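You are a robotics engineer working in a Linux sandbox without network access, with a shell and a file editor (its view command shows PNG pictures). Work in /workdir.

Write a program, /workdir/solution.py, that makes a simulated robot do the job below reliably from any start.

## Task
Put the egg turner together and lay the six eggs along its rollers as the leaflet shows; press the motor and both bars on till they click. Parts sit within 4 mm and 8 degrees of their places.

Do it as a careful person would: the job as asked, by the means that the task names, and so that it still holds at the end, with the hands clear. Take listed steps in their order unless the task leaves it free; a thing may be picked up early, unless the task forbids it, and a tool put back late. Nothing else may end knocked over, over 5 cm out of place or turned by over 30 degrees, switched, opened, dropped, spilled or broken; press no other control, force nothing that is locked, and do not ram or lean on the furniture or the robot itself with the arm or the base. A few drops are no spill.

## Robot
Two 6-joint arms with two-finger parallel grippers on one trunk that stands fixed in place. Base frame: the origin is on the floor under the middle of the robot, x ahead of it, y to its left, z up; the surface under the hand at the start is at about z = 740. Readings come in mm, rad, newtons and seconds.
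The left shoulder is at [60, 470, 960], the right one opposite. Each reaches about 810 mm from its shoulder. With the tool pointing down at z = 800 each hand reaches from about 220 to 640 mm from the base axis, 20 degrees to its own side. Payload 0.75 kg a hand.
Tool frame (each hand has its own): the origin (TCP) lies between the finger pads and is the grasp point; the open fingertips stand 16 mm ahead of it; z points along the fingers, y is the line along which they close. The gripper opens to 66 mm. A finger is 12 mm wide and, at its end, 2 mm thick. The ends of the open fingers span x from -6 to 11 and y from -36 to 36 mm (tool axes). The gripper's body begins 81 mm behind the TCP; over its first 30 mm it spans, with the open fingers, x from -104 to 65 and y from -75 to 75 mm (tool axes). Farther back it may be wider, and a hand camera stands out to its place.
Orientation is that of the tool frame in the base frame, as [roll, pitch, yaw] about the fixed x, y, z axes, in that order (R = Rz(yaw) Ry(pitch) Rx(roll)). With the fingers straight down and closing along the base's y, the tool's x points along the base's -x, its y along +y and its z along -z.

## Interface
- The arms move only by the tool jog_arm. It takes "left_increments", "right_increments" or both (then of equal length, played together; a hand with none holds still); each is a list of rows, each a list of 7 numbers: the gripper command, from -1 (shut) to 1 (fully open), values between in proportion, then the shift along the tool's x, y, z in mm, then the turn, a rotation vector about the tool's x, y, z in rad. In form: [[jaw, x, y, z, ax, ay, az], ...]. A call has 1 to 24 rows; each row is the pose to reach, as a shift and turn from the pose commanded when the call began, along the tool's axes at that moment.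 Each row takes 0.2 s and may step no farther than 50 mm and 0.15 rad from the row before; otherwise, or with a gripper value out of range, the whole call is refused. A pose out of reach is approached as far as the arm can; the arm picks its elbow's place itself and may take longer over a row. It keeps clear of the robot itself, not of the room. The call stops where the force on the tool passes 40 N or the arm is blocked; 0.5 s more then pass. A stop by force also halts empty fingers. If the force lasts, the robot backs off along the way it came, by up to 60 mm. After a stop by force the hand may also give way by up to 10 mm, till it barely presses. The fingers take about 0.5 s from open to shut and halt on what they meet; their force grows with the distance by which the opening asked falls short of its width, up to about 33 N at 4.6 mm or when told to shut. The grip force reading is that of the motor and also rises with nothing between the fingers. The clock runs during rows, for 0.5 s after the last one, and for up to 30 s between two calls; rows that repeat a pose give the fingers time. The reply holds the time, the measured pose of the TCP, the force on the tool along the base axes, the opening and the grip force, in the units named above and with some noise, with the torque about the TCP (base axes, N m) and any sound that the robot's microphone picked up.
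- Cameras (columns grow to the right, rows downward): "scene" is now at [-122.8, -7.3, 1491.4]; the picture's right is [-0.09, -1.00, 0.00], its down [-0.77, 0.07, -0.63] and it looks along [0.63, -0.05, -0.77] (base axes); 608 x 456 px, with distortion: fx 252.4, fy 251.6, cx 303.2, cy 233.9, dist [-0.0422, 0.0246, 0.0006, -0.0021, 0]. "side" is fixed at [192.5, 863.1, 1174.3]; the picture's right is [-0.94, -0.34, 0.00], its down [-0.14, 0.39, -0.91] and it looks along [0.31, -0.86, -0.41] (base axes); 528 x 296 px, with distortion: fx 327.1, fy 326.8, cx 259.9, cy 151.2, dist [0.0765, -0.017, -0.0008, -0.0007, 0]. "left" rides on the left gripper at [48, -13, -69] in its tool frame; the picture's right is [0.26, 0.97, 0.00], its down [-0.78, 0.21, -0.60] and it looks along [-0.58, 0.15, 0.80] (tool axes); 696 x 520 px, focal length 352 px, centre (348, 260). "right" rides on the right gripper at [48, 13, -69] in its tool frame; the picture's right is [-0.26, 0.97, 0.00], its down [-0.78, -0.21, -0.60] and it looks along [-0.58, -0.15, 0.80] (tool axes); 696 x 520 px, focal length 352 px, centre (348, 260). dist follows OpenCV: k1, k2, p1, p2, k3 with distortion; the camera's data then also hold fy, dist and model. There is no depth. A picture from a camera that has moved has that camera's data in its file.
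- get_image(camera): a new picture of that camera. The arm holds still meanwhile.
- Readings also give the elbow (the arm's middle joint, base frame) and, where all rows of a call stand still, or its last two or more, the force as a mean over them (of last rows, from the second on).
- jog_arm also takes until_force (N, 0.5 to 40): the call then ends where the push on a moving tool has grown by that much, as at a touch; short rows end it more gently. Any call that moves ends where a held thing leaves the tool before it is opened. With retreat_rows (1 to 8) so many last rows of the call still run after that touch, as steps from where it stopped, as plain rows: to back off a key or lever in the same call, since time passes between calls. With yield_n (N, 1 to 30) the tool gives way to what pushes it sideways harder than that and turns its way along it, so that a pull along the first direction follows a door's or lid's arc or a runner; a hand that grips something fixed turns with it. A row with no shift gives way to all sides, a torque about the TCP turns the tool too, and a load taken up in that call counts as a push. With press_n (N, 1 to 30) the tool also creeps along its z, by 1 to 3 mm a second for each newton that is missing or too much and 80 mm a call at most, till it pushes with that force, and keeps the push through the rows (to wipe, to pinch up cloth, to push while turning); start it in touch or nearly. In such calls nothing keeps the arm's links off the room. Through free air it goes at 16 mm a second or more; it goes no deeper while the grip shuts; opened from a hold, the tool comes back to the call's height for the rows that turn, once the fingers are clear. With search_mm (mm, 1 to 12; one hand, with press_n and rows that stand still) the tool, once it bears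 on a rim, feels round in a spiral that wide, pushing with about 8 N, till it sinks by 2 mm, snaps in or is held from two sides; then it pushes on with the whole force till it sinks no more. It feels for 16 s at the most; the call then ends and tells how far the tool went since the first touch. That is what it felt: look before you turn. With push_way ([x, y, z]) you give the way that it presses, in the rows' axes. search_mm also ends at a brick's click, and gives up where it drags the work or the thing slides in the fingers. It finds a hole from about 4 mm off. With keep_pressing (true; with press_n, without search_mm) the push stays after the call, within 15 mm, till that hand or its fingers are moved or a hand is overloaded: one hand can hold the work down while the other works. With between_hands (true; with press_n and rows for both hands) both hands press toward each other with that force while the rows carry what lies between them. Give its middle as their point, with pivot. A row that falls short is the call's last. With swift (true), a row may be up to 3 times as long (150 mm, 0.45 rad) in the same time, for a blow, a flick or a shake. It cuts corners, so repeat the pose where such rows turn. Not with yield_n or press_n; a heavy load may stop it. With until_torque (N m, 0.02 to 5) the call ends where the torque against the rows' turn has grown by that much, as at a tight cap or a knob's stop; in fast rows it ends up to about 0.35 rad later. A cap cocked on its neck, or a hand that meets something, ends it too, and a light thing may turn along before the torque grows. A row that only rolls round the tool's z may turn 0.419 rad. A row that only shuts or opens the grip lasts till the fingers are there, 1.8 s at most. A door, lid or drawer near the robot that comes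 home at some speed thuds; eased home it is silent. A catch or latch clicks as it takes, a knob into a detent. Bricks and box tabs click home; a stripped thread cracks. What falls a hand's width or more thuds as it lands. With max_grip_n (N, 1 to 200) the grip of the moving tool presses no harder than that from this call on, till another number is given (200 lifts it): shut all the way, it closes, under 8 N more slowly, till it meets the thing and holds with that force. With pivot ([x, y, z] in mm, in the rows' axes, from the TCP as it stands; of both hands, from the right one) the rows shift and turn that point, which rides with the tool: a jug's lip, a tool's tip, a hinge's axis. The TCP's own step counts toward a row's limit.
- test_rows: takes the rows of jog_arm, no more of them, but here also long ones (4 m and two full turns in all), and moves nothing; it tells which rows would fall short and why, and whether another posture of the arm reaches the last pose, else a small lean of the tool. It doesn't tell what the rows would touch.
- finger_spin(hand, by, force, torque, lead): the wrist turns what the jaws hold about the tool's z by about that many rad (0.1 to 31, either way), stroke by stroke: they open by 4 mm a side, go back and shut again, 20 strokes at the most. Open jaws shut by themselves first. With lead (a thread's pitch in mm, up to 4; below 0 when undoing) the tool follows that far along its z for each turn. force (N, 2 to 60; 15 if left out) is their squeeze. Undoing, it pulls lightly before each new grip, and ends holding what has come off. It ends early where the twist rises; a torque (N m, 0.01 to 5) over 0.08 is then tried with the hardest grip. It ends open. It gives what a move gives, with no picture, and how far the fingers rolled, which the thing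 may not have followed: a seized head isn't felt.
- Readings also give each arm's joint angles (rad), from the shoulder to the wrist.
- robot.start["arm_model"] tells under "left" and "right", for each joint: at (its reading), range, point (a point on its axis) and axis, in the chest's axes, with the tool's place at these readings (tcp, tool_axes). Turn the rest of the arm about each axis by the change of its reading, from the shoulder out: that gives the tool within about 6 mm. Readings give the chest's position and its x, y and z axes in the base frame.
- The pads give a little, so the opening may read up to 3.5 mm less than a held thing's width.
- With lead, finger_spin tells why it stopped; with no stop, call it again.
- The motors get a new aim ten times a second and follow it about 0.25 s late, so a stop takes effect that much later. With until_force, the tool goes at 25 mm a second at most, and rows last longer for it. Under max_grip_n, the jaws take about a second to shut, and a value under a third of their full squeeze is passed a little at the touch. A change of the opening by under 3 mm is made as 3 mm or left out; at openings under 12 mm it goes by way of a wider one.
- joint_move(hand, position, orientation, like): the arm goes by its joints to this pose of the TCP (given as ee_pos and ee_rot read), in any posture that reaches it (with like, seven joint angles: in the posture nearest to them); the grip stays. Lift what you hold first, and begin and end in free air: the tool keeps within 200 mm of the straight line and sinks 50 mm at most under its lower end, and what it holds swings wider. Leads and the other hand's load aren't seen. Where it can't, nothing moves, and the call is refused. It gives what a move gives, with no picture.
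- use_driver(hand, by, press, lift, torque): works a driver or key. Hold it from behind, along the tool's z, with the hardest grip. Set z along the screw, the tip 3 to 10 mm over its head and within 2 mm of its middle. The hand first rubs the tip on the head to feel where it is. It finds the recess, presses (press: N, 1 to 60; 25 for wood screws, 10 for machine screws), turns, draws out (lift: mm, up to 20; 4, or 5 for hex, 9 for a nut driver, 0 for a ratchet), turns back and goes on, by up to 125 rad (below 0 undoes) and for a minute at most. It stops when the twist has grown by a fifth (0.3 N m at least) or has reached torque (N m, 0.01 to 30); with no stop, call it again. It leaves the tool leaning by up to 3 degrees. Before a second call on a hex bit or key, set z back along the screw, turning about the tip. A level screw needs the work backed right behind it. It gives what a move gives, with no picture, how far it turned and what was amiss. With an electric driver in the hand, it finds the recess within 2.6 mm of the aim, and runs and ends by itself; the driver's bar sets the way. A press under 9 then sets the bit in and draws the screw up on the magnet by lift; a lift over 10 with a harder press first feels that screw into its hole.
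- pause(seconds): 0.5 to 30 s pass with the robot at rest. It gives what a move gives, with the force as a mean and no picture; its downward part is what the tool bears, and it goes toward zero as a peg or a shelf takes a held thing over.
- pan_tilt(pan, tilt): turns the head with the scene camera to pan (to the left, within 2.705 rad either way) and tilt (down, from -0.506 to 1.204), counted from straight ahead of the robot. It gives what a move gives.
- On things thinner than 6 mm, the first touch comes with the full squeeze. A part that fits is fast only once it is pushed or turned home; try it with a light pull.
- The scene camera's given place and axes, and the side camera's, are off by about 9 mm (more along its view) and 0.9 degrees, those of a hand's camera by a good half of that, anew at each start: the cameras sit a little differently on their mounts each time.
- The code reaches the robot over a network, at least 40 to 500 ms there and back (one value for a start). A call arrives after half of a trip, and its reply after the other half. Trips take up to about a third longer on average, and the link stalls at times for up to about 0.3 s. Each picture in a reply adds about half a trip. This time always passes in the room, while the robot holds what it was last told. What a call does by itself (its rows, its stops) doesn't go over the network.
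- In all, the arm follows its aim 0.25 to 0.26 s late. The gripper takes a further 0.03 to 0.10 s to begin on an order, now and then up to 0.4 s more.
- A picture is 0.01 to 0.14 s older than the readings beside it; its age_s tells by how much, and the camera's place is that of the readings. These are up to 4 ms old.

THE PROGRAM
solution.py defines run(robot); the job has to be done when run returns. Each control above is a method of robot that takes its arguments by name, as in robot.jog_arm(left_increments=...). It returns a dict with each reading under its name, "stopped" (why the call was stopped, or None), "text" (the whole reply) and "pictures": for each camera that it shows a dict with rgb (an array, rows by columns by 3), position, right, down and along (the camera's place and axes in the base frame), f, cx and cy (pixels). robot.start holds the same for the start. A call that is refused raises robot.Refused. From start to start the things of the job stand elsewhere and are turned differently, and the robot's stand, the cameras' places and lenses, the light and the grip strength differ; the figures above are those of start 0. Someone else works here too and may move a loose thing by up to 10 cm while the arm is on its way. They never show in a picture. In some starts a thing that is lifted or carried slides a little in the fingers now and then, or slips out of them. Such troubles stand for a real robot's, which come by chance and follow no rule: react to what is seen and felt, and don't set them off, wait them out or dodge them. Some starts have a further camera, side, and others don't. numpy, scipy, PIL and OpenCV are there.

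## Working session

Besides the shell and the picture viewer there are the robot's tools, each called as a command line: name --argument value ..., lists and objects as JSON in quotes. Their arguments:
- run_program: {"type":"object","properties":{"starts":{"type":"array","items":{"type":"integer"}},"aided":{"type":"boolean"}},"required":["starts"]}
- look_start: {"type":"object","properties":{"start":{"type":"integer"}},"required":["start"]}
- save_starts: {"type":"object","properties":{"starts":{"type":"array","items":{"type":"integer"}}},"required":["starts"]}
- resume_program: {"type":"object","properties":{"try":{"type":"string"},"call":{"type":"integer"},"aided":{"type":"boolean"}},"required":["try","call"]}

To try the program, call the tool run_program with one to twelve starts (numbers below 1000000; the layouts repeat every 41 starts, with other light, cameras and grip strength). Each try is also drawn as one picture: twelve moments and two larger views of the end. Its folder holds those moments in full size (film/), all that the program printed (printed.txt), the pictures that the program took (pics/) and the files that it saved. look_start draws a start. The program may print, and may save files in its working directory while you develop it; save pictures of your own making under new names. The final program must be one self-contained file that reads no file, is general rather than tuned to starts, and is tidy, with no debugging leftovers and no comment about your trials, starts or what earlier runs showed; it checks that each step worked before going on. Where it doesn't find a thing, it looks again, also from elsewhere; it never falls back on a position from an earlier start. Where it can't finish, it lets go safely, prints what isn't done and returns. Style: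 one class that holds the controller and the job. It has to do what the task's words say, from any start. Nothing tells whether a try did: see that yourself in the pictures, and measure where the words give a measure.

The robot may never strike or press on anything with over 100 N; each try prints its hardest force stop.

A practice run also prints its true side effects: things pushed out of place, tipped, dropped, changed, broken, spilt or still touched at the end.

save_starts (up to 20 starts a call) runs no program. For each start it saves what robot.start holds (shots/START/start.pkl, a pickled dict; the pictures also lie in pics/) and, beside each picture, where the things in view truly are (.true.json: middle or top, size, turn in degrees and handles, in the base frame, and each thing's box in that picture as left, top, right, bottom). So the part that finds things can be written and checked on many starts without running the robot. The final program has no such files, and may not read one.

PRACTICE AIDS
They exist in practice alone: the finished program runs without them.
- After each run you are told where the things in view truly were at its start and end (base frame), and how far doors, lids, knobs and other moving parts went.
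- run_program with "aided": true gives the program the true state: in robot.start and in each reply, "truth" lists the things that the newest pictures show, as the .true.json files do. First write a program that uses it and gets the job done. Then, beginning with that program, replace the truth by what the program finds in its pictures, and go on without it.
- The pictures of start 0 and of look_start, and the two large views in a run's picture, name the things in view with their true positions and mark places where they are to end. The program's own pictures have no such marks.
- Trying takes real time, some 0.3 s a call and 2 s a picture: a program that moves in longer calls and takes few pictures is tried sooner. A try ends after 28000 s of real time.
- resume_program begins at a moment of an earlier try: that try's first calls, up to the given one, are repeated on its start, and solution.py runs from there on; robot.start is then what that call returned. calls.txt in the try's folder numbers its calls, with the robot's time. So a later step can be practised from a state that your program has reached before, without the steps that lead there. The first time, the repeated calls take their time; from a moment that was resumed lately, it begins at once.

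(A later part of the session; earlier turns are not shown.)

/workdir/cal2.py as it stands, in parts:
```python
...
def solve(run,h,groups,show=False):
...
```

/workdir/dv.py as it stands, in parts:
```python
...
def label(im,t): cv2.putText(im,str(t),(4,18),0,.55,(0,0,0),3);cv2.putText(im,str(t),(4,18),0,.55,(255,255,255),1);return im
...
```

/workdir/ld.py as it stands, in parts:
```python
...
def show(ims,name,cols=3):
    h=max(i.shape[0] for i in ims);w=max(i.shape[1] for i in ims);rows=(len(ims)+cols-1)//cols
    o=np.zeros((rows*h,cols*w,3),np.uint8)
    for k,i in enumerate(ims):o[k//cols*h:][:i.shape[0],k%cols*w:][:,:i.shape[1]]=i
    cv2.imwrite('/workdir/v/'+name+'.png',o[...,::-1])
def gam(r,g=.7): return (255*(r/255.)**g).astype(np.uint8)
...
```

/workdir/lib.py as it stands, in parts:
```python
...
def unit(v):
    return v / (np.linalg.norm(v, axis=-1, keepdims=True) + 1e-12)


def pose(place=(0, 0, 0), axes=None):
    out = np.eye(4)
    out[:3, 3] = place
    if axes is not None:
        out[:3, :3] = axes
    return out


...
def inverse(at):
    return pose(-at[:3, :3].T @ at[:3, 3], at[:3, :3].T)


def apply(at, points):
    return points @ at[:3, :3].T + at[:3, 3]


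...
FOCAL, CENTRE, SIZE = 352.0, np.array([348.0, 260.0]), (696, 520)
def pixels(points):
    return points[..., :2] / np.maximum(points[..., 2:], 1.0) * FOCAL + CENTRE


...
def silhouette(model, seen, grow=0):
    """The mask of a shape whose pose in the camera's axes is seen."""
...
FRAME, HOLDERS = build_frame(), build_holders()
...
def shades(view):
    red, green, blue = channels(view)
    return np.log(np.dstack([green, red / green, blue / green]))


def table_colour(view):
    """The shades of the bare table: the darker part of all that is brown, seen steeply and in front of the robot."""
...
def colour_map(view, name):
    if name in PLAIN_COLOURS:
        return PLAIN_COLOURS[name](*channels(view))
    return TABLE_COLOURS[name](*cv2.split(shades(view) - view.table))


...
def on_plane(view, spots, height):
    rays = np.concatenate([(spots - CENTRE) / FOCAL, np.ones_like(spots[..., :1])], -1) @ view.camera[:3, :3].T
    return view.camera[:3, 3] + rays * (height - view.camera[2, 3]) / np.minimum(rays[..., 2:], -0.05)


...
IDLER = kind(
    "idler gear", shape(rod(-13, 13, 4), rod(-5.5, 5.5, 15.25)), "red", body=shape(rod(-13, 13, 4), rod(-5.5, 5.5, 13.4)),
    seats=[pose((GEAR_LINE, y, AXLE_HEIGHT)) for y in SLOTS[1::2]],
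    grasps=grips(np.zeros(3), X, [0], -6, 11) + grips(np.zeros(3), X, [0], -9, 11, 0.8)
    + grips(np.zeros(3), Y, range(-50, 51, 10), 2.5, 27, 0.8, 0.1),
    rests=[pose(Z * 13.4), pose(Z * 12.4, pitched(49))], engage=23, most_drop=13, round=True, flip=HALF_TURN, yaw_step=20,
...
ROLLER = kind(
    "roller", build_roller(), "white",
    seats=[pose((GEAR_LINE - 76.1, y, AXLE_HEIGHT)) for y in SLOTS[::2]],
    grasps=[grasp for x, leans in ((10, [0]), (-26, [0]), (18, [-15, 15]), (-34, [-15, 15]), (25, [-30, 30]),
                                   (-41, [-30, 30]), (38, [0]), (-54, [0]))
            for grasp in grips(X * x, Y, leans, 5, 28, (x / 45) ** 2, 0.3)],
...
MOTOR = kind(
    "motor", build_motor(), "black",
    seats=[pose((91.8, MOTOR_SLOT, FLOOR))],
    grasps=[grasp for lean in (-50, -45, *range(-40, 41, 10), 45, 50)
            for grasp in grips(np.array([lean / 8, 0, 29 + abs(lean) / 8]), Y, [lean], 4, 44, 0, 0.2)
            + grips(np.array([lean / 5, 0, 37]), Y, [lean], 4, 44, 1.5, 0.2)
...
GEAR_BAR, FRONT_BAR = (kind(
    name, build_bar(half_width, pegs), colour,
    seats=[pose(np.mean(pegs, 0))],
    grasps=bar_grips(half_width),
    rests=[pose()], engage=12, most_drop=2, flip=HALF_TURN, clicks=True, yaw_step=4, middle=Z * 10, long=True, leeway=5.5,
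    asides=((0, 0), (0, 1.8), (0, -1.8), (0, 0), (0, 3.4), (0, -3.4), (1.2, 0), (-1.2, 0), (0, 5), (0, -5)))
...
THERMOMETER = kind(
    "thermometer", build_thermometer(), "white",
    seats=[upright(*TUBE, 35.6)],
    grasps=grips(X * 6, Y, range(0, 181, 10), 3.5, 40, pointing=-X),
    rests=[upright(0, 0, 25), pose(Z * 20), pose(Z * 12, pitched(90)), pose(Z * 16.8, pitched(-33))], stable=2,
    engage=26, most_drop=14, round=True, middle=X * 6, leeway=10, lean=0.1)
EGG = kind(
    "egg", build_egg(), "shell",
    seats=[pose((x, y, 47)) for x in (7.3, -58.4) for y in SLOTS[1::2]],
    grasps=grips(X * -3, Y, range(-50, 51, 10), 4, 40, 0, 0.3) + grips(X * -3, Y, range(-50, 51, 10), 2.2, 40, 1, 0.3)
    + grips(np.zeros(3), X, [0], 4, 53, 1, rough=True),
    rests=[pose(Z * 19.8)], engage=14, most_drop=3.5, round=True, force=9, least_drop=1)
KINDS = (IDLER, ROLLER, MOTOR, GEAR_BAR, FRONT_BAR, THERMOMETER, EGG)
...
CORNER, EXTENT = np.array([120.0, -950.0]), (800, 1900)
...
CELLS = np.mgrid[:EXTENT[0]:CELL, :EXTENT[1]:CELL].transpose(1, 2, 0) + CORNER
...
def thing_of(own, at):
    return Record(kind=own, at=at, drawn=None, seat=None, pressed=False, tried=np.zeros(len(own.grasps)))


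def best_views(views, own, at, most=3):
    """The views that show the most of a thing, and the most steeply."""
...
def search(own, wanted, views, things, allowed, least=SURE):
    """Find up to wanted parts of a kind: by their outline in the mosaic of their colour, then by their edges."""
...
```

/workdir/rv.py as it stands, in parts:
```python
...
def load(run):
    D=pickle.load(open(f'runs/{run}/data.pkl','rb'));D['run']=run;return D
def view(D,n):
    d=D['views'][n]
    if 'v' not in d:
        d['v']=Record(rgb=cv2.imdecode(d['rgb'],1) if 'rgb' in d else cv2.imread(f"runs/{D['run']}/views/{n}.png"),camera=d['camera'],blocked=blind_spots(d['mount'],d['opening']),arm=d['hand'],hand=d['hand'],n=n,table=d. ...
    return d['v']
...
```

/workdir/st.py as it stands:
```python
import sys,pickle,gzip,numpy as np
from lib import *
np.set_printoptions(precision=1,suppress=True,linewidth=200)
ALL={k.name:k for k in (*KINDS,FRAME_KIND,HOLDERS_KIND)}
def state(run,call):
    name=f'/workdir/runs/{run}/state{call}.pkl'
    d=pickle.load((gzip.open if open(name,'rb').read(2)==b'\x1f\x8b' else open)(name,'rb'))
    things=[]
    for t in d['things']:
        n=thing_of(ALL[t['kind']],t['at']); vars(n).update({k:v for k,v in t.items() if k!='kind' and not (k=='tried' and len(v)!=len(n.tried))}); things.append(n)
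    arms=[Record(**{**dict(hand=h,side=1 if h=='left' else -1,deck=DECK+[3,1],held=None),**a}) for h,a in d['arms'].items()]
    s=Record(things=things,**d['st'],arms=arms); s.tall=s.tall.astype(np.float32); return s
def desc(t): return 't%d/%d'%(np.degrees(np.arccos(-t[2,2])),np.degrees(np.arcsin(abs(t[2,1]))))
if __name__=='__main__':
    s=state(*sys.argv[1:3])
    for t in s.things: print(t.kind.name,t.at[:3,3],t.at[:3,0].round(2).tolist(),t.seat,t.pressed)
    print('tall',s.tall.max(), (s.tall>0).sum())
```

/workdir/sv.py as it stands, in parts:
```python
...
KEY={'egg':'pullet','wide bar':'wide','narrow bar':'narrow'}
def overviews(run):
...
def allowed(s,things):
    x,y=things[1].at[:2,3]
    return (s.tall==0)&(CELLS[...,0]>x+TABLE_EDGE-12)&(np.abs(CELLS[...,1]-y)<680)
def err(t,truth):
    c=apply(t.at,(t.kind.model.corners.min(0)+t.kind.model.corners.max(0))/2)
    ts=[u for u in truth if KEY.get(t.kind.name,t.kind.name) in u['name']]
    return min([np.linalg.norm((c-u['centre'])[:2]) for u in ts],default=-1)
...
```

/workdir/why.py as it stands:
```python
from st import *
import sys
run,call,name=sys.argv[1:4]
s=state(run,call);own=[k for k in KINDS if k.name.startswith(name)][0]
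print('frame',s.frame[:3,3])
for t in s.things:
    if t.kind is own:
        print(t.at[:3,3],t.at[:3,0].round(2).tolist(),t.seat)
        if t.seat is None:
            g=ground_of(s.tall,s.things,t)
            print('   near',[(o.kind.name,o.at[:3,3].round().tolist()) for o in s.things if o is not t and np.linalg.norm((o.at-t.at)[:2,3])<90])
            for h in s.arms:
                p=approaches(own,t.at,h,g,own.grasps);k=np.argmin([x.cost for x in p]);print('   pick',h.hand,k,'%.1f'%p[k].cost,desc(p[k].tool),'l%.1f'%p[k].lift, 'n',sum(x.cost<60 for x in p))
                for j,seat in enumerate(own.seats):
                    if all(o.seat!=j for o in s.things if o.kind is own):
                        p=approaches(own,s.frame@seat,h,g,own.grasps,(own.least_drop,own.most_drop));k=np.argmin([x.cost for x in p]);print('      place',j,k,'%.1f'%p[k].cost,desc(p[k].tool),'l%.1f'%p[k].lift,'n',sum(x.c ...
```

```bash
cd /workdir && cat > bk.py <<'E'
from rv import *
from st import state
np.set_printoptions(precision=1,suppress=True,linewidth=200)
D=load('034_start11');s=state('034_start11',187)
v=view(D,61);w=view(D,59)
print('foot corner',on_plane(v,np.array([[357.,176]]),742), 'foot on front',on_plane(v,np.array([[500.,228]]),742),on_plane(w,np.array([[505.,212]]),742))
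for h in (850,865,880): print('rim',h,on_plane(w,np.array([[222.,420],[232,460],[300,493],[450,517],[400,470]]),h)[:,:2].tolist())
for y in range(250,400,20):
    c=int((y-CORNER[1])/2);r=np.nonzero(s.tall[:,c]>100)[0];print(y,CELLS[r[0],c,0] if len(r) else None,end='; ')
print()
for n in (59,60,61):
    d=D['views'][n];t=d['camera']@inverse(d['mount']);print(n,t[:3,3],[apply(t,np.array([-1.5,y,16])) for y in (-34,34)])
ims=[]
for n in range(len(D['views'])):
    d=D['views'][n]
    if d['call']<187 and d['hand']=='left' and d['camera'][1,3]>150 and len(ims)<4 and d['call']>90: ims.append(label(gam(view(D,n).rgb),'V%d %s'%(n,d['camera'][:3,3])))
show(ims,'a',2)
E
python bk.py
```

```text
foot corner [[767.6 281.  742. ]] foot on front [[753.7 347.9 742. ]] [[733.8 355.8 742. ]]
rim 850 [[639.6187823205323, 253.87028110904353], [640.0449097348022, 255.26589599805084], [639.0962492151434, 259.4838552306478], [636.2183515775779, 267.7118029202011], [636.5500074824384, 264.1088329435155]]
rim 865 [[296.14516354525335, 219.80063294739813], [290.2900310217805, 200.62441979323913], [303.32494235670504, 142.66825584218992], [342.8682139056791, 29.61351562773649], [338.311151369635, 79.11952248189345]]
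rim 880 [[-47.32845523002561, 185.73098478575275], [-59.464847691241175, 145.98294358842742], [-32.44636450173334, 25.85265645373204], [49.518076233780334, -208.48477166472813], [40.072295256831694, -105.8697879797285]]
250 None; 270 738.0; 290 726.0; 310 722.0; 330 720.0; 350 718.0; 370 716.0; 390 716.0; 
59 [681.5 279.1 814.2] [array([697.2, 246. , 805.9]), array([685.7, 312.4, 797.2])]
60 [683.9 278.6 815.3] [array([699.9, 245.6, 806.9]), array([686.9, 311.8, 797.8])]
61 [712.3 279.2 799.6] [array([728.2, 246.2, 791. ]), array([715.3, 312.4, 782.3])]
```

View /workdir/v/a.png

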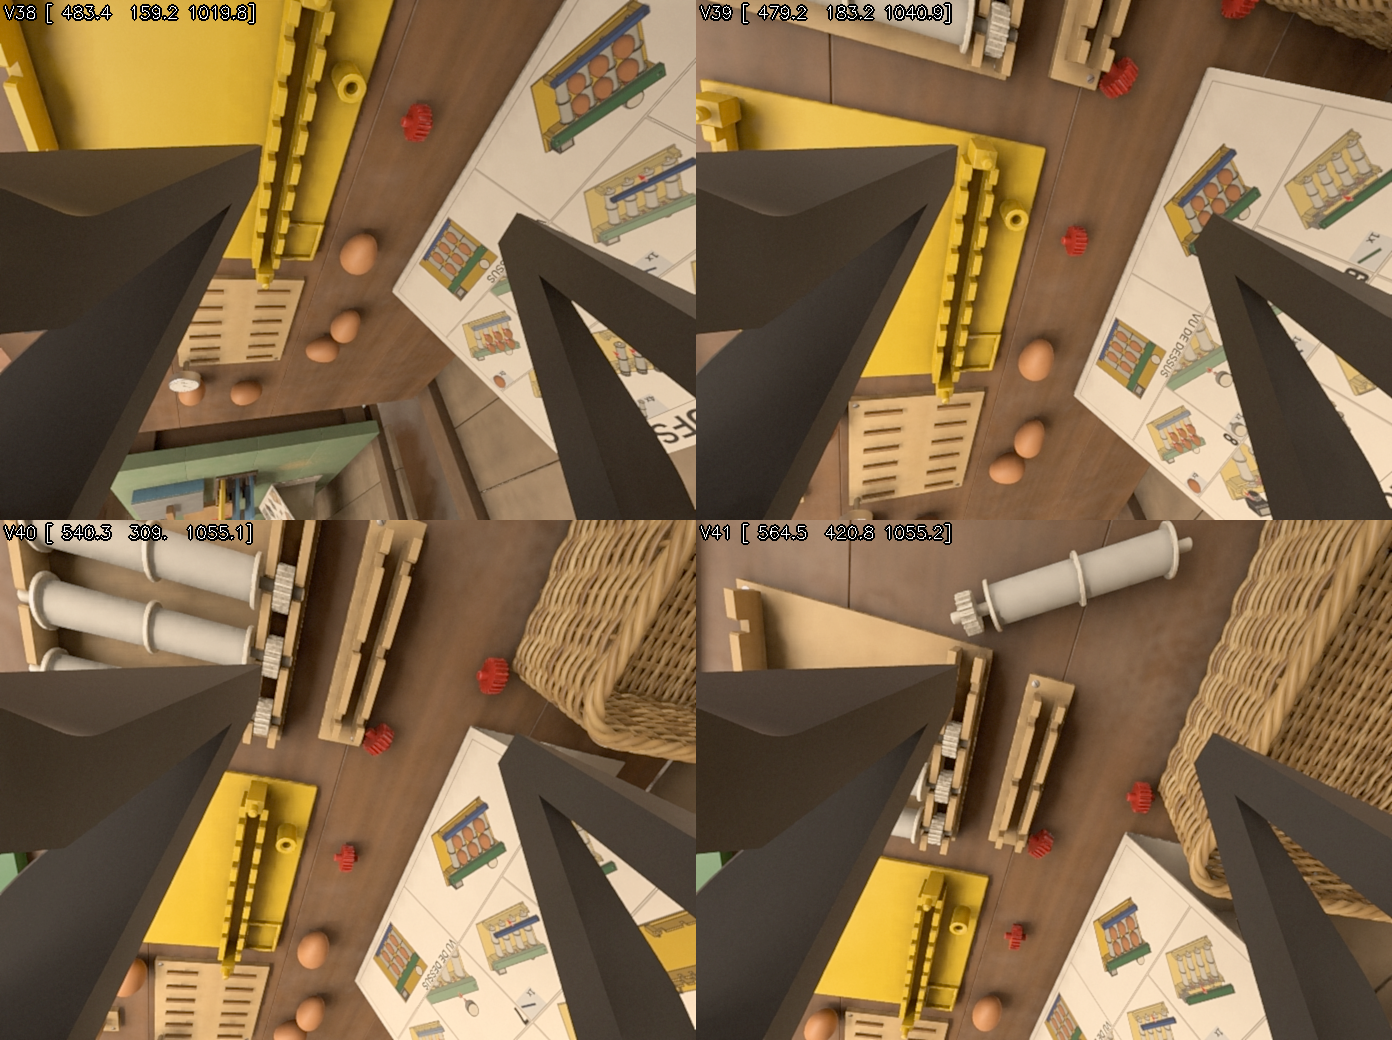

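```bash
cd /workdir && cat > bk2.py <<'E'
from rv import *
np.set_printoptions(precision=1,suppress=True,linewidth=200)
D=load('034_start11')
def tri(obs):
    A=0;b=0
    for n,p in obs:
        v=view(D,n);d=unit(np.r_[(np.array(p)-CENTRE)/FOCAL,1]@v.camera[:3,:3].T);P=np.eye(3)-np.outer(d,d);A=A+P;b=b+P@v.camera[:3,3]
    return np.linalg.solve(A,b)
c=tri([(40,(590,210)),(41,(500,367)),(59,(228,455))]);print('rim corner',c)
for n,p in ((40,[(588,190),(612,100),(635,30)]),(41,[(497,345),(560,190),(650,30)])): print(n,on_plane(view(D,n),np.array(p,float),c[2])[:,:2].tolist())
for n,p in ((40,[(514,145),(530,80),(548,10)]),(41,[(465,300),(500,170),(555,20)])): print('foot',n,on_plane(view(D,n),np.array(p,float),742)[:,:2].tolist())
E
python bk2.py
```

```text
rim corner [727.5 270.3 868.2]
40 [[717.2976488036663, 284.36416677859654], [700.3070795343799, 330.926613760905], [691.8469113238752, 360.718016549178]]
41 [[715.6781535903135, 288.93041514267225], [699.407704112212, 399.40561319054495], [699.7423682714657, 477.1009820310408]]
foot 40 [[738.4912664065616, 289.1393415067436], [725.8518364958613, 340.6050437940054], [714.9780843498556, 387.51449615173016]]
foot 41 [[754.331651418533, 249.5454991098006], [727.0243448080246, 387.38478388595064], [715.9315994242091, 500.8650810558429]]
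```

```bash
cd /workdir && cat > lg2.sh <<'E'
#!/bin/bash
sed -n "/PLAN at call $2 /,/PLAN at call $3 /p" runs/$1/log.txt | sed 's/^ *//' | grep -v "^see_\|^-> \|^look\|^set_jaws" | sed 's/  */ /g; s/\[ /[/g; s/stops so far.*//' | cut -c1-${W:-220}
E
chmod +x lg2.sh; ./lg2.sh 034_start11 382 393 | tail -14; echo; ./lg2.sh 034_start0 571 591 | tail -22; echo;  ./lg2.sh 034_start0 62 96 | tail -32
```

```text
glide right <[310.2 -194. 805.8] t20> 
#391 jog_arm r 4 F [1. 0.3 2.7] w 55.9 0.2 
miss [-0. -0. 0.4] [-0.5 -0.4 0.5]
lower right <[310.2 -194. 784.1] t20> (t=875)
glide right <[310.2 -194. 784.1] t20> 
#392 jog_arm r 8 F [1.3 0.5 2.1] w 55.9 0.1 right hand out of reach, approached as far as the arm can: row 7 (row 7: the arm would meet the robot's body; short by 3.0 mm and 0.0 rad) | 
!! the right arm was stopped
!! the right arm was stopped
!! the right arm was stopped
!! STEP Trouble the right arm was stopped 
glide right <[309.6 -194.5 865. ] t20> (t=877)
#393 jog_arm r 11 F [0.1 -0.8 -3.8] w 55.9 0.0 
miss [1. 0.2 -0.8] [4.7 1.2 3.2]
PLAN at call 393 motor move(right motor[320. -192.1 742.6] [564.7 -99.7 748. ] g25 c1.6 pick0.7 o56 place0.8 l0.5) seat0 0.1s

#586 jog_arm l 5 F [1. -1.4 2.1] w 51.9 0.1 
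miss [0.8 0.9 -0.5] [-2.4 2.6 4. ]
glide left <[282.9 0.6 799.5] t21> 
#587 jog_arm l 3 F [-2.1 6.2 1.2] w 51.9 0.0 
miss [0.2 1.3 -0.8] [2.8 2.3 2.8]
glide left <[282.9 0.6 798. ] t21> 
#588 jog_arm l 3 F [-2.6 6.5 2.1] w 51.9 0.1 
miss [-0.6 1. -1.8] [7. 2.4 -0.8]
glide left <[282.9 0.6 796.5] t21> 
#589 jog_arm l 3 F [0.6 -0.8 1.8] w 51.9 0.1 
miss [0.1 -0.2 0.4] [0.6 0.1 0.5]
lower left <[282.9 0.6 784.1] t21> (t=1335)
glide left <[282.9 0.6 784.1] t21> 
#590 jog_arm l 6 F [0.1 -2. 1.1] w 51.9 0.0 left hand out of reach, approached as far as the arm can: row 5 (row 5: the arm would meet the robot's body; short by 3.0 mm and 0.0 rad)
!! the left arm was stopped
!! the left arm was stopped
!! the left arm was stopped
!! STEP Trouble the left arm was stopped 
glide left <[282.8 0.4 865. ] t21> (t=1336)
#591 jog_arm l 11 F [0.1 0.6 -3.5] w 51.9 0.1 
miss [1.5 -0.5 -0.8] [6.3 -2.4 -3.7]
PLAN at call 591 thermometer move(left thermometer[289.9 -3.1 767.7] [566.4 70. 775.6] g4 c2.1 pick0.3 o52 place1.7 l7.7) seat0 0.2s

#84 jog_arm l 20 F [6.2 -0.8 -1.3] w 9.9 33.1 
miss [-0.8 0.6 -3.2] [-4.7 1.3 2.9]
glide left <[401.9 475.2 832.5] t0> 
#85 jog_arm l 9 F [0.6 0.6 3.2] w 9.9 33.2 
miss [0.1 -0.3 0.3] [-4.6 -5.8 5.8]
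refit F5 idler gear V26 s0.79 n53 [0. 0.1 -0.1] [0.1 -0.1 0.2]
travel left <[402.2 474.9 806.5] t1> 
#87 jog_arm l 5 F [-4.2 -0.1 2.2] w 9.9 33.4 
miss [-0.5 -0. -0.1] [2.3 2.6 3.8]
refit F6 idler gear V27 s0.87 n52 [-0. 0. -0.] [-0. 0. 0.1]
line_up left <[402.2 474.8 798.6] t1> arr 0.70 
glide left <[402.2 474.8 803.1] t1> 
#89 jog_arm l 4 F [0.6 0.3 1.5] w 9.9 32.9 
miss [0.9 -1.3 2. ] [-4.5 -2.9 -1.7]
glide left <[402.2 474.8 801.6] t1> 
#90 jog_arm l 4 F [-0.2 0.3 1.8] w 9.9 33.0 
miss [0.7 0.3 -0. ] [2.2 -0.9 3.3]
glide left <[402.2 474.8 800.1] t1> 
#91 jog_arm l 3 F [0.6 0.5 2.9] w 9.9 33.4 
miss [0.7 0.3 0.7] [2.3 -0.9 3.4]
lower left <[402.2 474.8 775.1] t1> 
glide left <[402.2 474.8 775.1] t1> 
#92 jog_arm l 9 F [1.6 -0.4 1.7] w 9.9 32.9 
miss [0.2 -0.5 0.6] [-3. -1.7 -6.3]
#93 jog_arm l 1 F [1.5 -0.3 1.7] w 21.8 0.0 
glide left <[402.1 474.3 834.9] t0> 
#94 jog_arm l 13 F [-0.6 0.4 -2.9] w 21.8 0.1 
miss [-0.1 -0.3 -1.7] [-2.4 1.4 -4.9]
#95 jog_arm l 1 F [-0.2 -0. -3.6] w 65.8 0.1 
refit F7 idler gear V28 s0.86 n103 [0.6 -1.6 2.7] [0.6 -0.6 -0.1]
SEEN True idler gear[400.2 475.9 756.1] x [0.72, 0.7, 0.02] seat None TRUE [392, 478, 753] yaw 135 tilt 11
PLAN at call 96 idler gear move(left idler gear[400.2 475.9 756.1] [528.2 -45.8 768. ] g1 c5.7 pick0.0 o23 place5.7 l9.6) seat0 0.5s
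```

```bash
cd /workdir && grep -n "FOUND narrow\|FOUND therm\|PLAN.*narrow\|PLAN.*therm" runs/034_start11/log.txt runs/034_start0/log.txt | cut -c1-220; python why.py 034_start11 511 narrow; python why.py 034_start11 711 narrow
```

```text
runs/034_start11/log.txt:274:  FOUND thermometer[ 445.2 -357.7  771.5] x [0.08, -0.04, 1.0] TRUE [441, -356, 766] yaw 179 tilt 0
runs/034_start11/log.txt:1709:PLAN at call 511 narrow bar None 0.0s
runs/034_start11/log.txt:1926:  FOUND thermometer[ 445.5 -357.3  771.3] x [0.06, -0.05, 1.0] TRUE [441, -356, 766] yaw 179 tilt 0
runs/034_start11/log.txt:1927:PLAN at call 611 narrow bar None 0.0s
runs/034_start11/log.txt:2143:  FOUND thermometer[ 445.5 -357.7  772.8] x [0.06, -0.04, 1.0] TRUE [441, -356, 766] yaw 179 tilt 0
runs/034_start11/log.txt:2144:  FOUND narrow bar[294.1 298.4 751.1] x [-0.99, 0.14, -0.01] 
runs/034_start11/log.txt:2145:PLAN at call 711 narrow bar move(left narrow bar[294.1 298.4 751.1] [369.2  13.2 776.5] g6 c0.3 pick0.1 o28 place0.2 l0.5) seat0 0.1s
runs/034_start11/log.txt:2309:PLAN at call 765 thermometer move(right thermometer[ 445.5 -357.7  772.8] [293.1 -40.3 765. ] g1 c11.2 pick0.0 o52 place0.0 l0.5) seatNone 1.3s
runs/034_start11/log.txt:2404:PLAN at call 792 thermometer move(left thermometer[294.7 -39.1 768.4] [568.8  72.7 775.6] g5 c1.9 pick0.4 o52 place1.5 l7.5) seat0 0.2s
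runs/034_start0/log.txt:128:  FOUND narrow bar[273.  313.6 740.5] x [1.0, -0.01, 0.0] 
runs/034_start0/log.txt:143:  FOUND thermometer[ 382.1 -299.2  757.3] x [0.48, -0.67, 0.57] TRUE [387, -300, 758] yaw 163 tilt 0
runs/034_start0/log.txt:1515:PLAN at call 436 narrow bar move(left narrow bar[273.  313.6 740.5] [366.3  11.2 776.5] g6 c0.4 pick0.1 o28 place0.3 l0.5) seat0 0.1s
runs/034_start0/log.txt:1682:PLAN at call 492 thermometer move(right thermometer[ 382.1 -299.2  757.3] [291.   78.6 765. ] g8 c37.0 pick24.5 o61 place1.6 l4.1) seatNone 2.4s
runs/034_start0/log.txt:1802:  FOUND thermometer[ 385.5 -302.5  765.3] x [0.2, -0.01, 0.98] TRUE [387, -300, 758] yaw 163 tilt 0
runs/034_start0/log.txt:1803:PLAN at call 540 thermometer move(right thermometer[ 385.5 -302.5  765.3] [290.2  -1.4 765. ] g2 c11.1 pick0.0 o52 place0.1 l0.5) seatNone 1.6s
runs/034_start0/log.txt:1900:PLAN at call 571 thermometer move(left thermometer[290.1  -1.5 765. ] [566.4  70.  775.6] g5 c1.7 pick0.4 o52 place1.4 l7.7) seat0 0.2s
runs/034_start0/log.txt:1965:PLAN at call 591 thermometer move(left thermometer[289.9  -3.1 767.7] [566.4  70.  775.6] g4 c2.1 pick0.3 o52 place1.7 l7.7) seat0 0.2s
frame [473.5  -1.2 740. ]
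frame [473.4  -1.2 740. ]
[294.1 298.4 751.1] [-0.99, 0.14, -0.01] None
   near []
   pick left 98 0.0 t0/0 l0.0 n 162
      place 0 98 0.1 t0/0 l0.5 n 158
   pick right 0 inf t39/0 l0.0 n 0
      place 0 98 0.1 t0/0 l0.5 n 154
```

```bash
cd /workdir && ./lg2.sh 034_start0 62 96 | grep -v "^glide\|^#\|^miss\|^travel" | head -20;  ./lg2.sh 034_start0 492 540 | grep -v "^glide\|^#\|^miss\|^travel" | head -12; cat sv.py; cat > dk.py <<'E'
from st import *
import re,glob,os
for f in sorted(glob.glob('runs/0[23]*/log.txt')):
    L=open(f).read().split('\n')
    for i,l in enumerate(L):
        if "robot's body" in l: print(f[5:-8],L[i-1].strip()[:60],re.findall(r'short by [\d.]+',l))
E
python dk.py | tail
```

```text
PLAN at call 62 idler gear move(left idler gear[556.8 424.1 755.2] [528.4 -45.7 768. ] g0 c5.8 pick0.0 o23 place5.7 l9.6) seat0 0.7s
pick move(left idler gear[556.8 424.1 755.2] [528.4 -45.7 768. ] g0 c5.8 pick0.0 o23 place5.7 l9.6) seat0 (t=146)
refit F0 idler gear V23 s0.86 n97 [-0.5 0.5 2.3] [-0.7 1.5 -1.1]
SEEN True idler gear[610.6 411.9 756.6] x [0.92, 0.39, 0.01] seat None TRUE [603, 415, 753] yaw -67 tilt 0
recognise idler gear[556.8 424.1 755.2] V23 (t=193)
refit F1 idler gear V23 s0.80 n103 [0.2 -0.1 0.7] [-0.5 -0.3 0.9]
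refit F2 idler gear V23 s0.80 n103 [0.2 -0.1 0.7] [-0.5 -0.3 0.9]
SEEN True idler gear[556.7 423.3 753.4] x [-0.59, 0.81, -0.0] seat None TRUE [549, 427, 753] yaw 37 tilt 0
refit F3 idler gear V24 s0.78 n204 [-0.1 -0.1 -0.4] [-0.2 -0.1 0.2]
SEEN True idler gear[556.7 423.4 753.4] x [-0.59, 0.81, -0.0] seat None TRUE [549, 427, 753] yaw 37 tilt 0
line_up left <[553.9 421.3 785.5] t0> [[3.5 0. 16. ]] 1.00 (t=197)
lower left <[553.9 421.3 775.4] t0> (t=198)
place left <[528.4 -45.7 768. ] t180> 0 (t=204)
refit F4 idler gear V25 s0.87 n53 [0.1 0.4 0.6] [-0. -0.2 0.1]
!! the idler gear cannot be set down as it is held
!! STEP Trouble the idler gear cannot be set down as it is held 
put_aside left (t=219)
place left <[399.6 477.6 753.4] t180> (t=219)
refit F5 idler gear V26 s0.79 n53 [0. 0.1 -0.1] [0.1 -0.1 0.2]
refit F6 idler gear V27 s0.87 n52 [-0. 0. -0.] [-0. 0. 0.1]
PLAN at call 492 thermometer move(right thermometer[382.1 -299.2 757.3] [291. 78.6 765. ] g8 c37.0 pick24.5 o61 place1.6 l4.1) seatNone 2.4s
pick move(right thermometer[382.1 -299.2 757.3] [291. 78.6 765. ] g8 c37.0 pick24.5 o61 place1.6 l4.1) seatNone (t=1087)
recognise thermometer[382.1 -299.2 757.3] V94 (t=1102)
refit F97 thermometer V94 s0.41 n117 [0.1 -1.6 5.2] [-5.9 -4.1 18.4]
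refit F98 thermometer V94 s0.41 n117 [0.1 -1.6 5.2] [-5.9 -4.1 18.4]
SEEN False thermometer[382.1 -299.2 757.3] x [0.48, -0.67, 0.57] seat None TRUE [387, -300, 758] yaw 163 tilt 0
!! the thermometer is not where it was
!! STEP Lost the thermometer is not where it was 
survey (t=1102)
inspect (t=1102)
overview (t=1146)
find_parts [V97,V98,V99,V100,V101,V102,V103,V104,V105,V106,V107] (t=1213)
# survey test on saved overviews:  python sv.py RUNGLOB [kind]
from rv import *
import glob,lib,st,re
KEY={'egg':'pullet','wide bar':'wide','narrow bar':'narrow'}
def overviews(run):
    D=load(run);L=open(f'runs/{run}/log.txt').read()
    calls=sorted(int(f.split('state')[1][:-4]) for f in glob.glob(f'runs/{run}/state*'))
    s=st.state(run,calls[0]);arms={a.hand:a for a in s.arms}
    for m in re.finditer(r'-> \[(V\d+(?:,V\d+)+)\]',L):
        ns=[int(x[1:]) for x in m[1].split(',')]
        if len(ns)<9 or ns[0]==0: continue
        vs=[view(D,n) for n in ns]
        for v in vs:
            d=D['views'][v.n];v.arm=arms[v.hand];v.camera=pose_for(v.arm,d['read'])@v.arm.mount;v.blocked=blind_spots(v.arm.mount,66)
            v.table=d['table'];v.table=table_colour(v)
        last=D['views'][ns[-1]]['things']
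        things=[thing_of(t.kind,t.at) for t in s.things[:2]]
        for t in last[2:]:
            if t['seat'] is not None: things.append(thing_of(ALL[t['kind']],t['at']));things[-1].seat=t['seat']
        truth={}
        for n in ns:
            for i,t in enumerate(D['views'][n]['truth'] or []):
                if not any(u['name']==t['name'] and np.linalg.norm(np.subtract(u['centre'],t['centre']))<8 for u in truth.values()): truth[len(truth)]=t
        yield ns[0],vs,things,s,list(truth.values())
def allowed(s,things):
    x,y=things[1].at[:2,3]
    return (s.tall==0)&(CELLS[...,0]>x+TABLE_EDGE-12)&(np.abs(CELLS[...,1]-y)<680)
def err(t,truth):
    c=apply(t.at,(t.kind.model.corners.min(0)+t.kind.model.corners.max(0))/2)
    ts=[u for u in truth if KEY.get(t.kind.name,t.kind.name) in u['name']]
    return min([np.linalg.norm((c-u['centre'])[:2]) for u in ts],default=-1)
if __name__=='__main__':
  for run in sorted(glob.glob(f'runs/{sys.argv[1]}')):
    run=run[5:]
    for n,vs,things,s,truth in overviews(run):
        out=[];t0=time.time()
        for own in (GEAR_BAR,FRONT_BAR,ROLLER,EGG,IDLER,MOTOR,THERMOMETER):
            want=len(own.seats)-sum(t.kind is own for t in things)
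            if not want: continue
            f=lib.search(own,want,vs,things,allowed(s,things));things+=f
            e=[err(t,truth) for t in f]
            if len(f)<want or max(e,default=0)>12: out.append('%s %d/%d %s'%(own.name,len(f),want,[(int(x),t.at[:3,3].round().tolist()) for x,t in zip(e,f) if x>12]))
        print(run,'V%d'%n,out or 'ok','%.0fs'%(time.time()-t0),flush=True)
034_start0 glide left <[282.9   0.6 784.1] t21> ['short by 3.0']
034_start11 glide right <[ 310.2 -194.   784.1] t20> ['short by 3.0']
```

```bash
cd /workdir && cat > sv3.py <<'E'
from sv import *
_id=lib.identify;LOG=[]
def identify(own,guesses,views,others):
    r=_id(own,guesses,views,others);fr=sys._getframe(1).f_locals
    LOG.append((fr['peaks'][fr['row'],fr['column']]/250,r.score,r.at,r.count));return r
lib.identify=identify
for run in sorted(glob.glob(f'runs/{sys.argv[1]}')):
    run=run[5:]
    for n,vs,things,s,truth in list(overviews(run))[:int(sys.argv[2])]:
        out=[]
        for own in (GEAR_BAR,FRONT_BAR,ROLLER,EGG,IDLER,MOTOR,THERMOMETER):
            want=len(own.seats)-sum(t.kind is own for t in things)
            if not want: continue
            LOG.clear();f=lib.search(own,want,vs,things,allowed(s,things),.15);things+=f
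            row=[]
            for p,sc,at,c in LOG:
                e=err(thing_of(own,at),truth)
                if p*sc<.55 or e>12: row.append('%s%.2f*%.2f'%('X' if e>12 else '',p,sc))
            if row or len(f)<want: out.append('%s %d/%d %s'%(own.name[:2],len(f),want,' '.join(row)))
        print(run[4:],'V%d'%n,' | '.join(out),flush=True)
E
(python sv3.py '033*' 1 > a.txt &  python sv3.py '034*' 1 > b.txt; wait); cat a.txt b.txt
```

```text
start10 V13 eg 6/6 0.54*0.98 0.49*0.98 0.44*1.00
start21 V12 
start3 V12 
start33 V12 eg 6/6 0.61*0.72 0.60*0.88
start39 V12 
start4 V12 eg 6/6 0.55*0.90 0.44*1.00
start7 V12 eg 6/6 X0.88*0.99 X0.86*0.99 X0.79*1.00 X0.79*0.97 X0.74*1.00 X0.70*1.00 | id 3/3 0.68*0.77 | mo 1/1 X0.79*0.93 | th 1/1 X0.89*0.78
start9 V12 
start0 V12 
start11 V16 na 1/1 0.31*0.98 | id 3/3 0.46*0.85 0.44*0.83 0.36*0.88
start13 V12 
start14 V13 
start15 V12 eg 6/6 0.63*0.75 0.52*0.81 | th 1/1 X0.65*0.59 X0.58*0.53 X0.58*0.66 X0.57*0.65 X0.57*0.58 X0.57*0.60
start19 V12 mo 1/1 X0.67*0.36 X0.66*0.48 X0.60*0.44 X0.58*0.42 X0.50*0.33 X0.42*0.37
start2 V12 
start29 V12 na 1/1 0.50*1.00 | id 3/3 0.75*0.71 0.56*0.66
```

```bash
cd /workdir && cat > cf.py <<'E'
from sv import *
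np.set_printoptions(precision=2,suppress=True,linewidth=200)
for run in sorted(glob.glob('runs/03[34]*')):
    run=run[5:];D=load(run)
    n,vs,things,s,truth=next(overviews(run))
    last=[d for d in D['views'] if len(d['things'])>10]
    row=[]
    for own in (FRONT_BAR,IDLER,GEAR_BAR):
        ts=[t for t in s.things if t.kind is own] 
        if own is FRONT_BAR and not ts: ts=[thing_of(own,t['at']) for d in last for t in d['things'] if t['kind']==own.name][:1]
        for hand in ('left','right'):
            px=[];tb=[]
            for t,v in product(ts,vs):
                if v.hand!=hand or unit(v.camera[:3,3]-t.at[:3,3])[2]<.75: continue
                m=cv2.erode(silhouette(own.body,inverse(v.camera)@t.at),np.ones((5,5),np.uint8))*(v.blocked==0)
                px.append(shades(v)[m>0]);tb.append(np.tile(v.table,(m.sum(),1)))
            if px and sum(map(len,px))>100 and (hand=='left' or own is GEAR_BAR):
                px,tb=np.concatenate(px),np.concatenate(tb)
                f=lambda p:{FRONT_BAR.name:np.c_[p[:,2]-p[:,1],p[:,2]],IDLER.name:p[:,1:],GEAR_BAR.name:p[:,1:]}[own.name]
                row.append('%s %s rel %s'%(own.name[:2],np.median(f(px),0),np.median(f(px-tb),0)))
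    print(run[9:],np.median([v.table for v in vs if v.hand=='left'],0),' | '.join(row))
E
python cf.py
```

```text
10 [ 4.47  0.29 -0.35] na [0.36 0.24] rel [1.03 0.6 ] | id [ 1.36 -0.29] rel [1.06 0.07] | wi [-0.29 -0.27] rel [-0.61  0.11] | wi [-0.27 -0.23] rel [-0.55  0.13]
21 [ 4.22  0.32 -0.36] na [0.52 0.35] rel [1.22 0.72] | id [ 1.22 -0.2 ] rel [0.91 0.15] | wi [-0.32 -0.3 ] rel [-0.65  0.07] | wi [-0.33 -0.31] rel [-0.66  0.05]
3 [ 4.25  0.29 -0.32] na [0.59 0.37] rel [1.26 0.73] | id [ 1.26 -0.23] rel [0.97 0.09] | wi [-0.37 -0.31] rel [-0.68  0.04] | wi [-0.35 -0.32] rel [-0.67  0.04]
33 [ 4.04  0.32 -0.34] na [0.9  0.53] rel [1.51 0.82] | id [ 1.33 -0.21] rel [1.02 0.1 ] | wi [-0.29 -0.26] rel [-0.63  0.09] | wi [-0.32 -0.3 ] rel [-0.66  0.05]
39 [ 4.32  0.26 -0.3 ] na [0.51 0.32] rel [1.12 0.65] | id [ 1.29 -0.2 ] rel [1.02 0.11] | wi [-0.32 -0.19] rel [-0.57  0.11]
4 [ 4.41  0.33 -0.31] na [0.41 0.3 ] rel [1.04 0.61] | id [ 1.22 -0.18] rel [0.88 0.15] | wi [-0.23 -0.24] rel [-0.58  0.1 ] | wi [-0.21 -0.23] rel [-0.54  0.12]
7 [ 4.26  0.3  -0.35] na [0.54 0.35] rel [1.17 0.69] | id [ 1.25 -0.28] rel [0.94 0.06] | wi [-0.32 -0.31] rel [-0.63  0.05] | wi [-0.35 -0.38] rel [-0.69  0.  ]
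9 [ 4.29  0.31 -0.38] na [0.66 0.38] rel [1.36 0.77] | id [ 1.3  -0.29] rel [0.98 0.09] | wi [-0.38 -0.38] rel [-0.71  0.02] | wi [-0.31 -0.32] rel [-0.64  0.06]
0 [ 4.44  0.3  -0.3 ] na [0.38 0.28] rel [0.99 0.58] | id [ 1.29 -0.19] rel [1.01 0.08] | wi [-0.36 -0.29] rel [-0.68  0.03] | wi [-0.37 -0.27] rel [-0.67  0.07]
11 [ 4.22  0.41 -0.46] na [0.17 0.16] rel [1.  0.6] | id [ 1.54 -0.51] rel [ 1.12 -0.04] | wi [-0.23 -0.42] rel [-0.66  0.07] | wi [-0.24 -0.4 ] rel [-0.63  0.03]
13 [ 4.18  0.3  -0.34] na [0.59 0.37] rel [1.26 0.73] | id [ 1.27 -0.26] rel [0.96 0.1 ] | wi [-0.36 -0.32] rel [-0.69  0.05] | wi [-0.37 -0.32] rel [-0.68  0.04]
14 [ 4.16  0.31 -0.38] na [0.37 0.24] rel [1.07 0.63] | id [ 1.33 -0.3 ] rel [1.03 0.06] | wi [-0.37 -0.37] rel [-0.7   0.03] | wi [-0.33 -0.31] rel [-0.64  0.06]
15 [ 4.47  0.22 -0.28] na [0.6  0.34] rel [1.1  0.63] | id [ 1.11 -0.14] rel [0.89 0.14] | wi [-0.34 -0.17] rel [-0.56  0.11] | wi [-0.25 -0.21] rel [-0.54  0.12]
19 [ 4.2   0.29 -0.33] na [0.52 0.35] rel [1.13 0.67] | id [ 1.33 -0.24] rel [1.04 0.09] | wi [-0.38 -0.3 ] rel [-0.68  0.05] | wi [-0.25 -0.32] rel [-0.63  0.07]
2 [ 4.2   0.25 -0.3 ] na [0.64 0.39] rel [1.23 0.71] | id [ 1.26 -0.19] rel [1.   0.13] | wi [-0.47 -0.29] rel [-0.74  0.03] | wi [-0.44 -0.29] rel [-0.71  0.02]
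29 [ 4.24  0.35 -0.37] na [0.24 0.2 ] rel [0.98 0.58] | id [ 1.22 -0.23] rel [0.87 0.12] | wi [-0.26 -0.35] rel [-0.64  0.05] | wi [-0.29 -0.34] rel [-0.66  0.05]
```

```bash
cd /workdir && grep -h "FOUND therm" runs/034_start15/log.txt | cut -c1-150; grep -h "FOUND motor" runs/034_start19/log.txt | cut -c1-150; cat > cf2.py <<'E'
from sv import *
np.set_printoptions(precision=2,suppress=True,linewidth=200)
for run in sorted(glob.glob('runs/03[34]*')):
    run=run[5:];D=load(run)
    n,vs,things,s,truth=next(overviews(run))
    row=[]
    for own,at in ((FRAME,things[0].at),(HOLDERS,things[1].at)):
        px=[]
        for v in vs:
            m=cv2.erode(silhouette(own,inverse(v.camera)@at),np.ones((5,5),np.uint8))*(v.blocked==0)
            px.append(shades(v)[m>0]-v.table)
        px=np.concatenate(px);row.append('r%s b%s'%(np.percentile(px[:,1],(3,50,97)),np.percentile(px[:,2],(3,50,90,97))))
    v0=view(D,0);print(run[9:],' | '.join(row),table_colour(v0)-np.median([v.table for v in vs if v.hand==v0.hand],0))
E
python cf2.py; cat > mo.py <<'E'
from sv import *
ims=[]
for a in sys.argv[1:]:
    run,name=a.split(':');own=[k for k in KINDS if k.name.startswith(name)][0]
    n,vs,things,s,truth=next(overviews(run))
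    t=[u for u in truth if KEY.get(own.name,own.name) in u['name']][0];print(t)
    for v in best_views(vs,own,pose(t['centre']),2):
        p=pixels(apply(inverse(v.camera),np.array(t['centre'],float)));c=lambda im:cv2.resize(cv2.getRectSubPix(im,(130,130),tuple(p.tolist())),None,fx=3,fy=3)
        ims+=[label(c(gam(v.rgb)),a+' V%d'%v.n),c(np.dstack([(255*colour_map(v,own.colour)).astype(np.uint8)]*3))]
show(ims,'a',4)
E
python mo.py 034_start15:the 034_start19:mo 034_start0:the
```

```text
  FOUND thermometer[698.1 568.2 756.7] x [0.84, 0.0, 0.54] TRUE [346, -472, 760] yaw -176 tilt 90
  FOUND thermometer[695.4 560.9 756.8] x [0.84, -0.0, 0.54] TRUE [346, -472, 760] yaw -176 tilt 90
  FOUND thermometer[695.5 554.4 756.8] x [0.84, -0.01, 0.54] TRUE [346, -472, 760] yaw -176 tilt 90
  FOUND thermometer[694.7 568.1 756.8] x [0.84, 0.0, 0.54] TRUE [346, -472, 760] yaw -176 tilt 90
  FOUND thermometer[695.9 567.5 756.8] x [0.84, 0.02, 0.55] TRUE [346, -472, 760] yaw -176 tilt 90
  FOUND thermometer[695.2 568.  756.8] x [0.84, 0.0, 0.54] TRUE [346, -472, 760] yaw -176 tilt 90
  FOUND thermometer[694.4 560.1 761.3] x [0.0, -0.98, -0.2] TRUE [346, -472, 760] yaw -176 tilt 90
  FOUND motor[ 308.2 -262.3  741.3] x [0.72, -0.7, 0.01] TRUE [301, -253, 761] yaw -133 tilt 0
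10 r[-0.29 -0.21  0.1 ] b[-1.7  -0.68 -0.36 -0.25] | r[-0.3  -0.13  0.06] b[-0.26 -0.01  0.28  0.33] [-0.06  0.   -0.01]
21 r[-0.12 -0.08  0.08] b[-1.61 -0.96 -0.74 -0.65] | r[-0.3  -0.11  0.07] b[-0.21 -0.04  0.27  0.3 ] [-0.08  0.02 -0.02]
3 r[-0.1  -0.07  0.07] b[-1.64 -0.99 -0.76 -0.66] | r[-0.29 -0.1   0.08] b[-0.21 -0.05  0.26  0.3 ] [-0.06  0.01 -0.03]
33 r[-0.12 -0.08  0.09] b[-1.59 -1.01 -0.78 -0.67] | r[-0.29 -0.11  0.01] b[-0.2  -0.04  0.26  0.28] [-0.24  0.01 -0.  ]
39 r[-0.19 -0.11  0.1 ] b[-1.55 -0.8  -0.58 -0.51] | r[-0.29 -0.12  0.06] b[-0.22 -0.02  0.27  0.29] [-0.04  0.01 -0.01]
4 r[-0.25 -0.14  0.11] b[-1.7  -0.75 -0.54 -0.48] | r[-0.3  -0.12  0.07] b[-0.24 -0.03  0.26  0.29] [-0.05  0.01 -0.02]
7 r[-0.09 -0.06  0.07] b[-1.65 -1.01 -0.79 -0.67] | r[-0.27 -0.09  0.13] b[-0.25 -0.07  0.24  0.27] [-0.17  0.03 -0.05]
9 r[-0.16 -0.08  0.08] b[-1.68 -1.   -0.73 -0.64] | r[-0.29 -0.11  0.04] b[-0.24 -0.04  0.27  0.29] [-0.09  0.01 -0.01]
0 r[-0.14 -0.09  0.08] b[-1.72 -1.03 -0.8  -0.68] | r[-0.29 -0.11  0.14] b[-0.22 -0.03  0.25  0.28] [ 0.01  0.01 -0.01]
11 r[-0.14 -0.09  0.1 ] b[-1.79 -1.1  -0.85 -0.73] | r[-0.3  -0.1   0.04] b[-0.29 -0.06  0.25  0.3 ] [-0.14  0.02 -0.04]
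13 r[-0.1  -0.07  0.08] b[-1.6  -0.98 -0.75 -0.66] | r[-0.29 -0.09  0.15] b[-0.25 -0.06  0.25  0.29] [-0.08  0.02 -0.03]
14 r[-0.1  -0.07  0.09] b[-1.74 -1.1  -0.85 -0.72] | r[-0.29 -0.1   0.02] b[-0.24 -0.06  0.25  0.29] [-0.    0.01 -0.01]
15 r[-0.2  -0.11  0.1 ] b[-1.69 -0.82 -0.58 -0.51] | r[-0.29 -0.12  0.02] b[-0.21 -0.02  0.27  0.29] [-0.05  0.01 -0.01]
19 r[-0.11 -0.08  0.1 ] b[-1.58 -1.   -0.75 -0.65] | r[-0.29 -0.1   0.16] b[-0.26 -0.05  0.24  0.28] [-0.01  0.01 -0.  ]
2 r[-0.1  -0.07  0.08] b[-1.56 -1.02 -0.78 -0.68] | r[-0.3  -0.1   0.11] b[-0.23 -0.05  0.25  0.3 ] [-0.15  0.02 -0.03]
29 r[-0.11 -0.08  0.08] b[-1.76 -1.11 -0.86 -0.69] | r[-0.29 -0.1   0.1 ] b[-0.28 -0.06  0.24  0.27] [ 0.03  0.   -0.01]
{'name': 'dial thermometer', 'centre': [346.0, -472.0, 760.0], 'size': [40.0, 40.0, 37.0], 'yaw': -176.0, 'tilt': 90, 'foot_top_z': [735.0, 785.0]}
{'name': 'turner motor', 'centre': [301.0, -253.0, 761.0], 'size': [44.0, 56.0, 42.0], 'yaw': -133.0, 'tilt': 0, 'foot_top_z': [740.0, 782.0]}
{'name': 'dial thermometer', 'centre': [387.0, -300.0, 758.0], 'size': [40.0, 40.0, 37.0], 'yaw': 163.0, 'tilt': 0, 'foot_top_z': [740.0, 777.0]}
```

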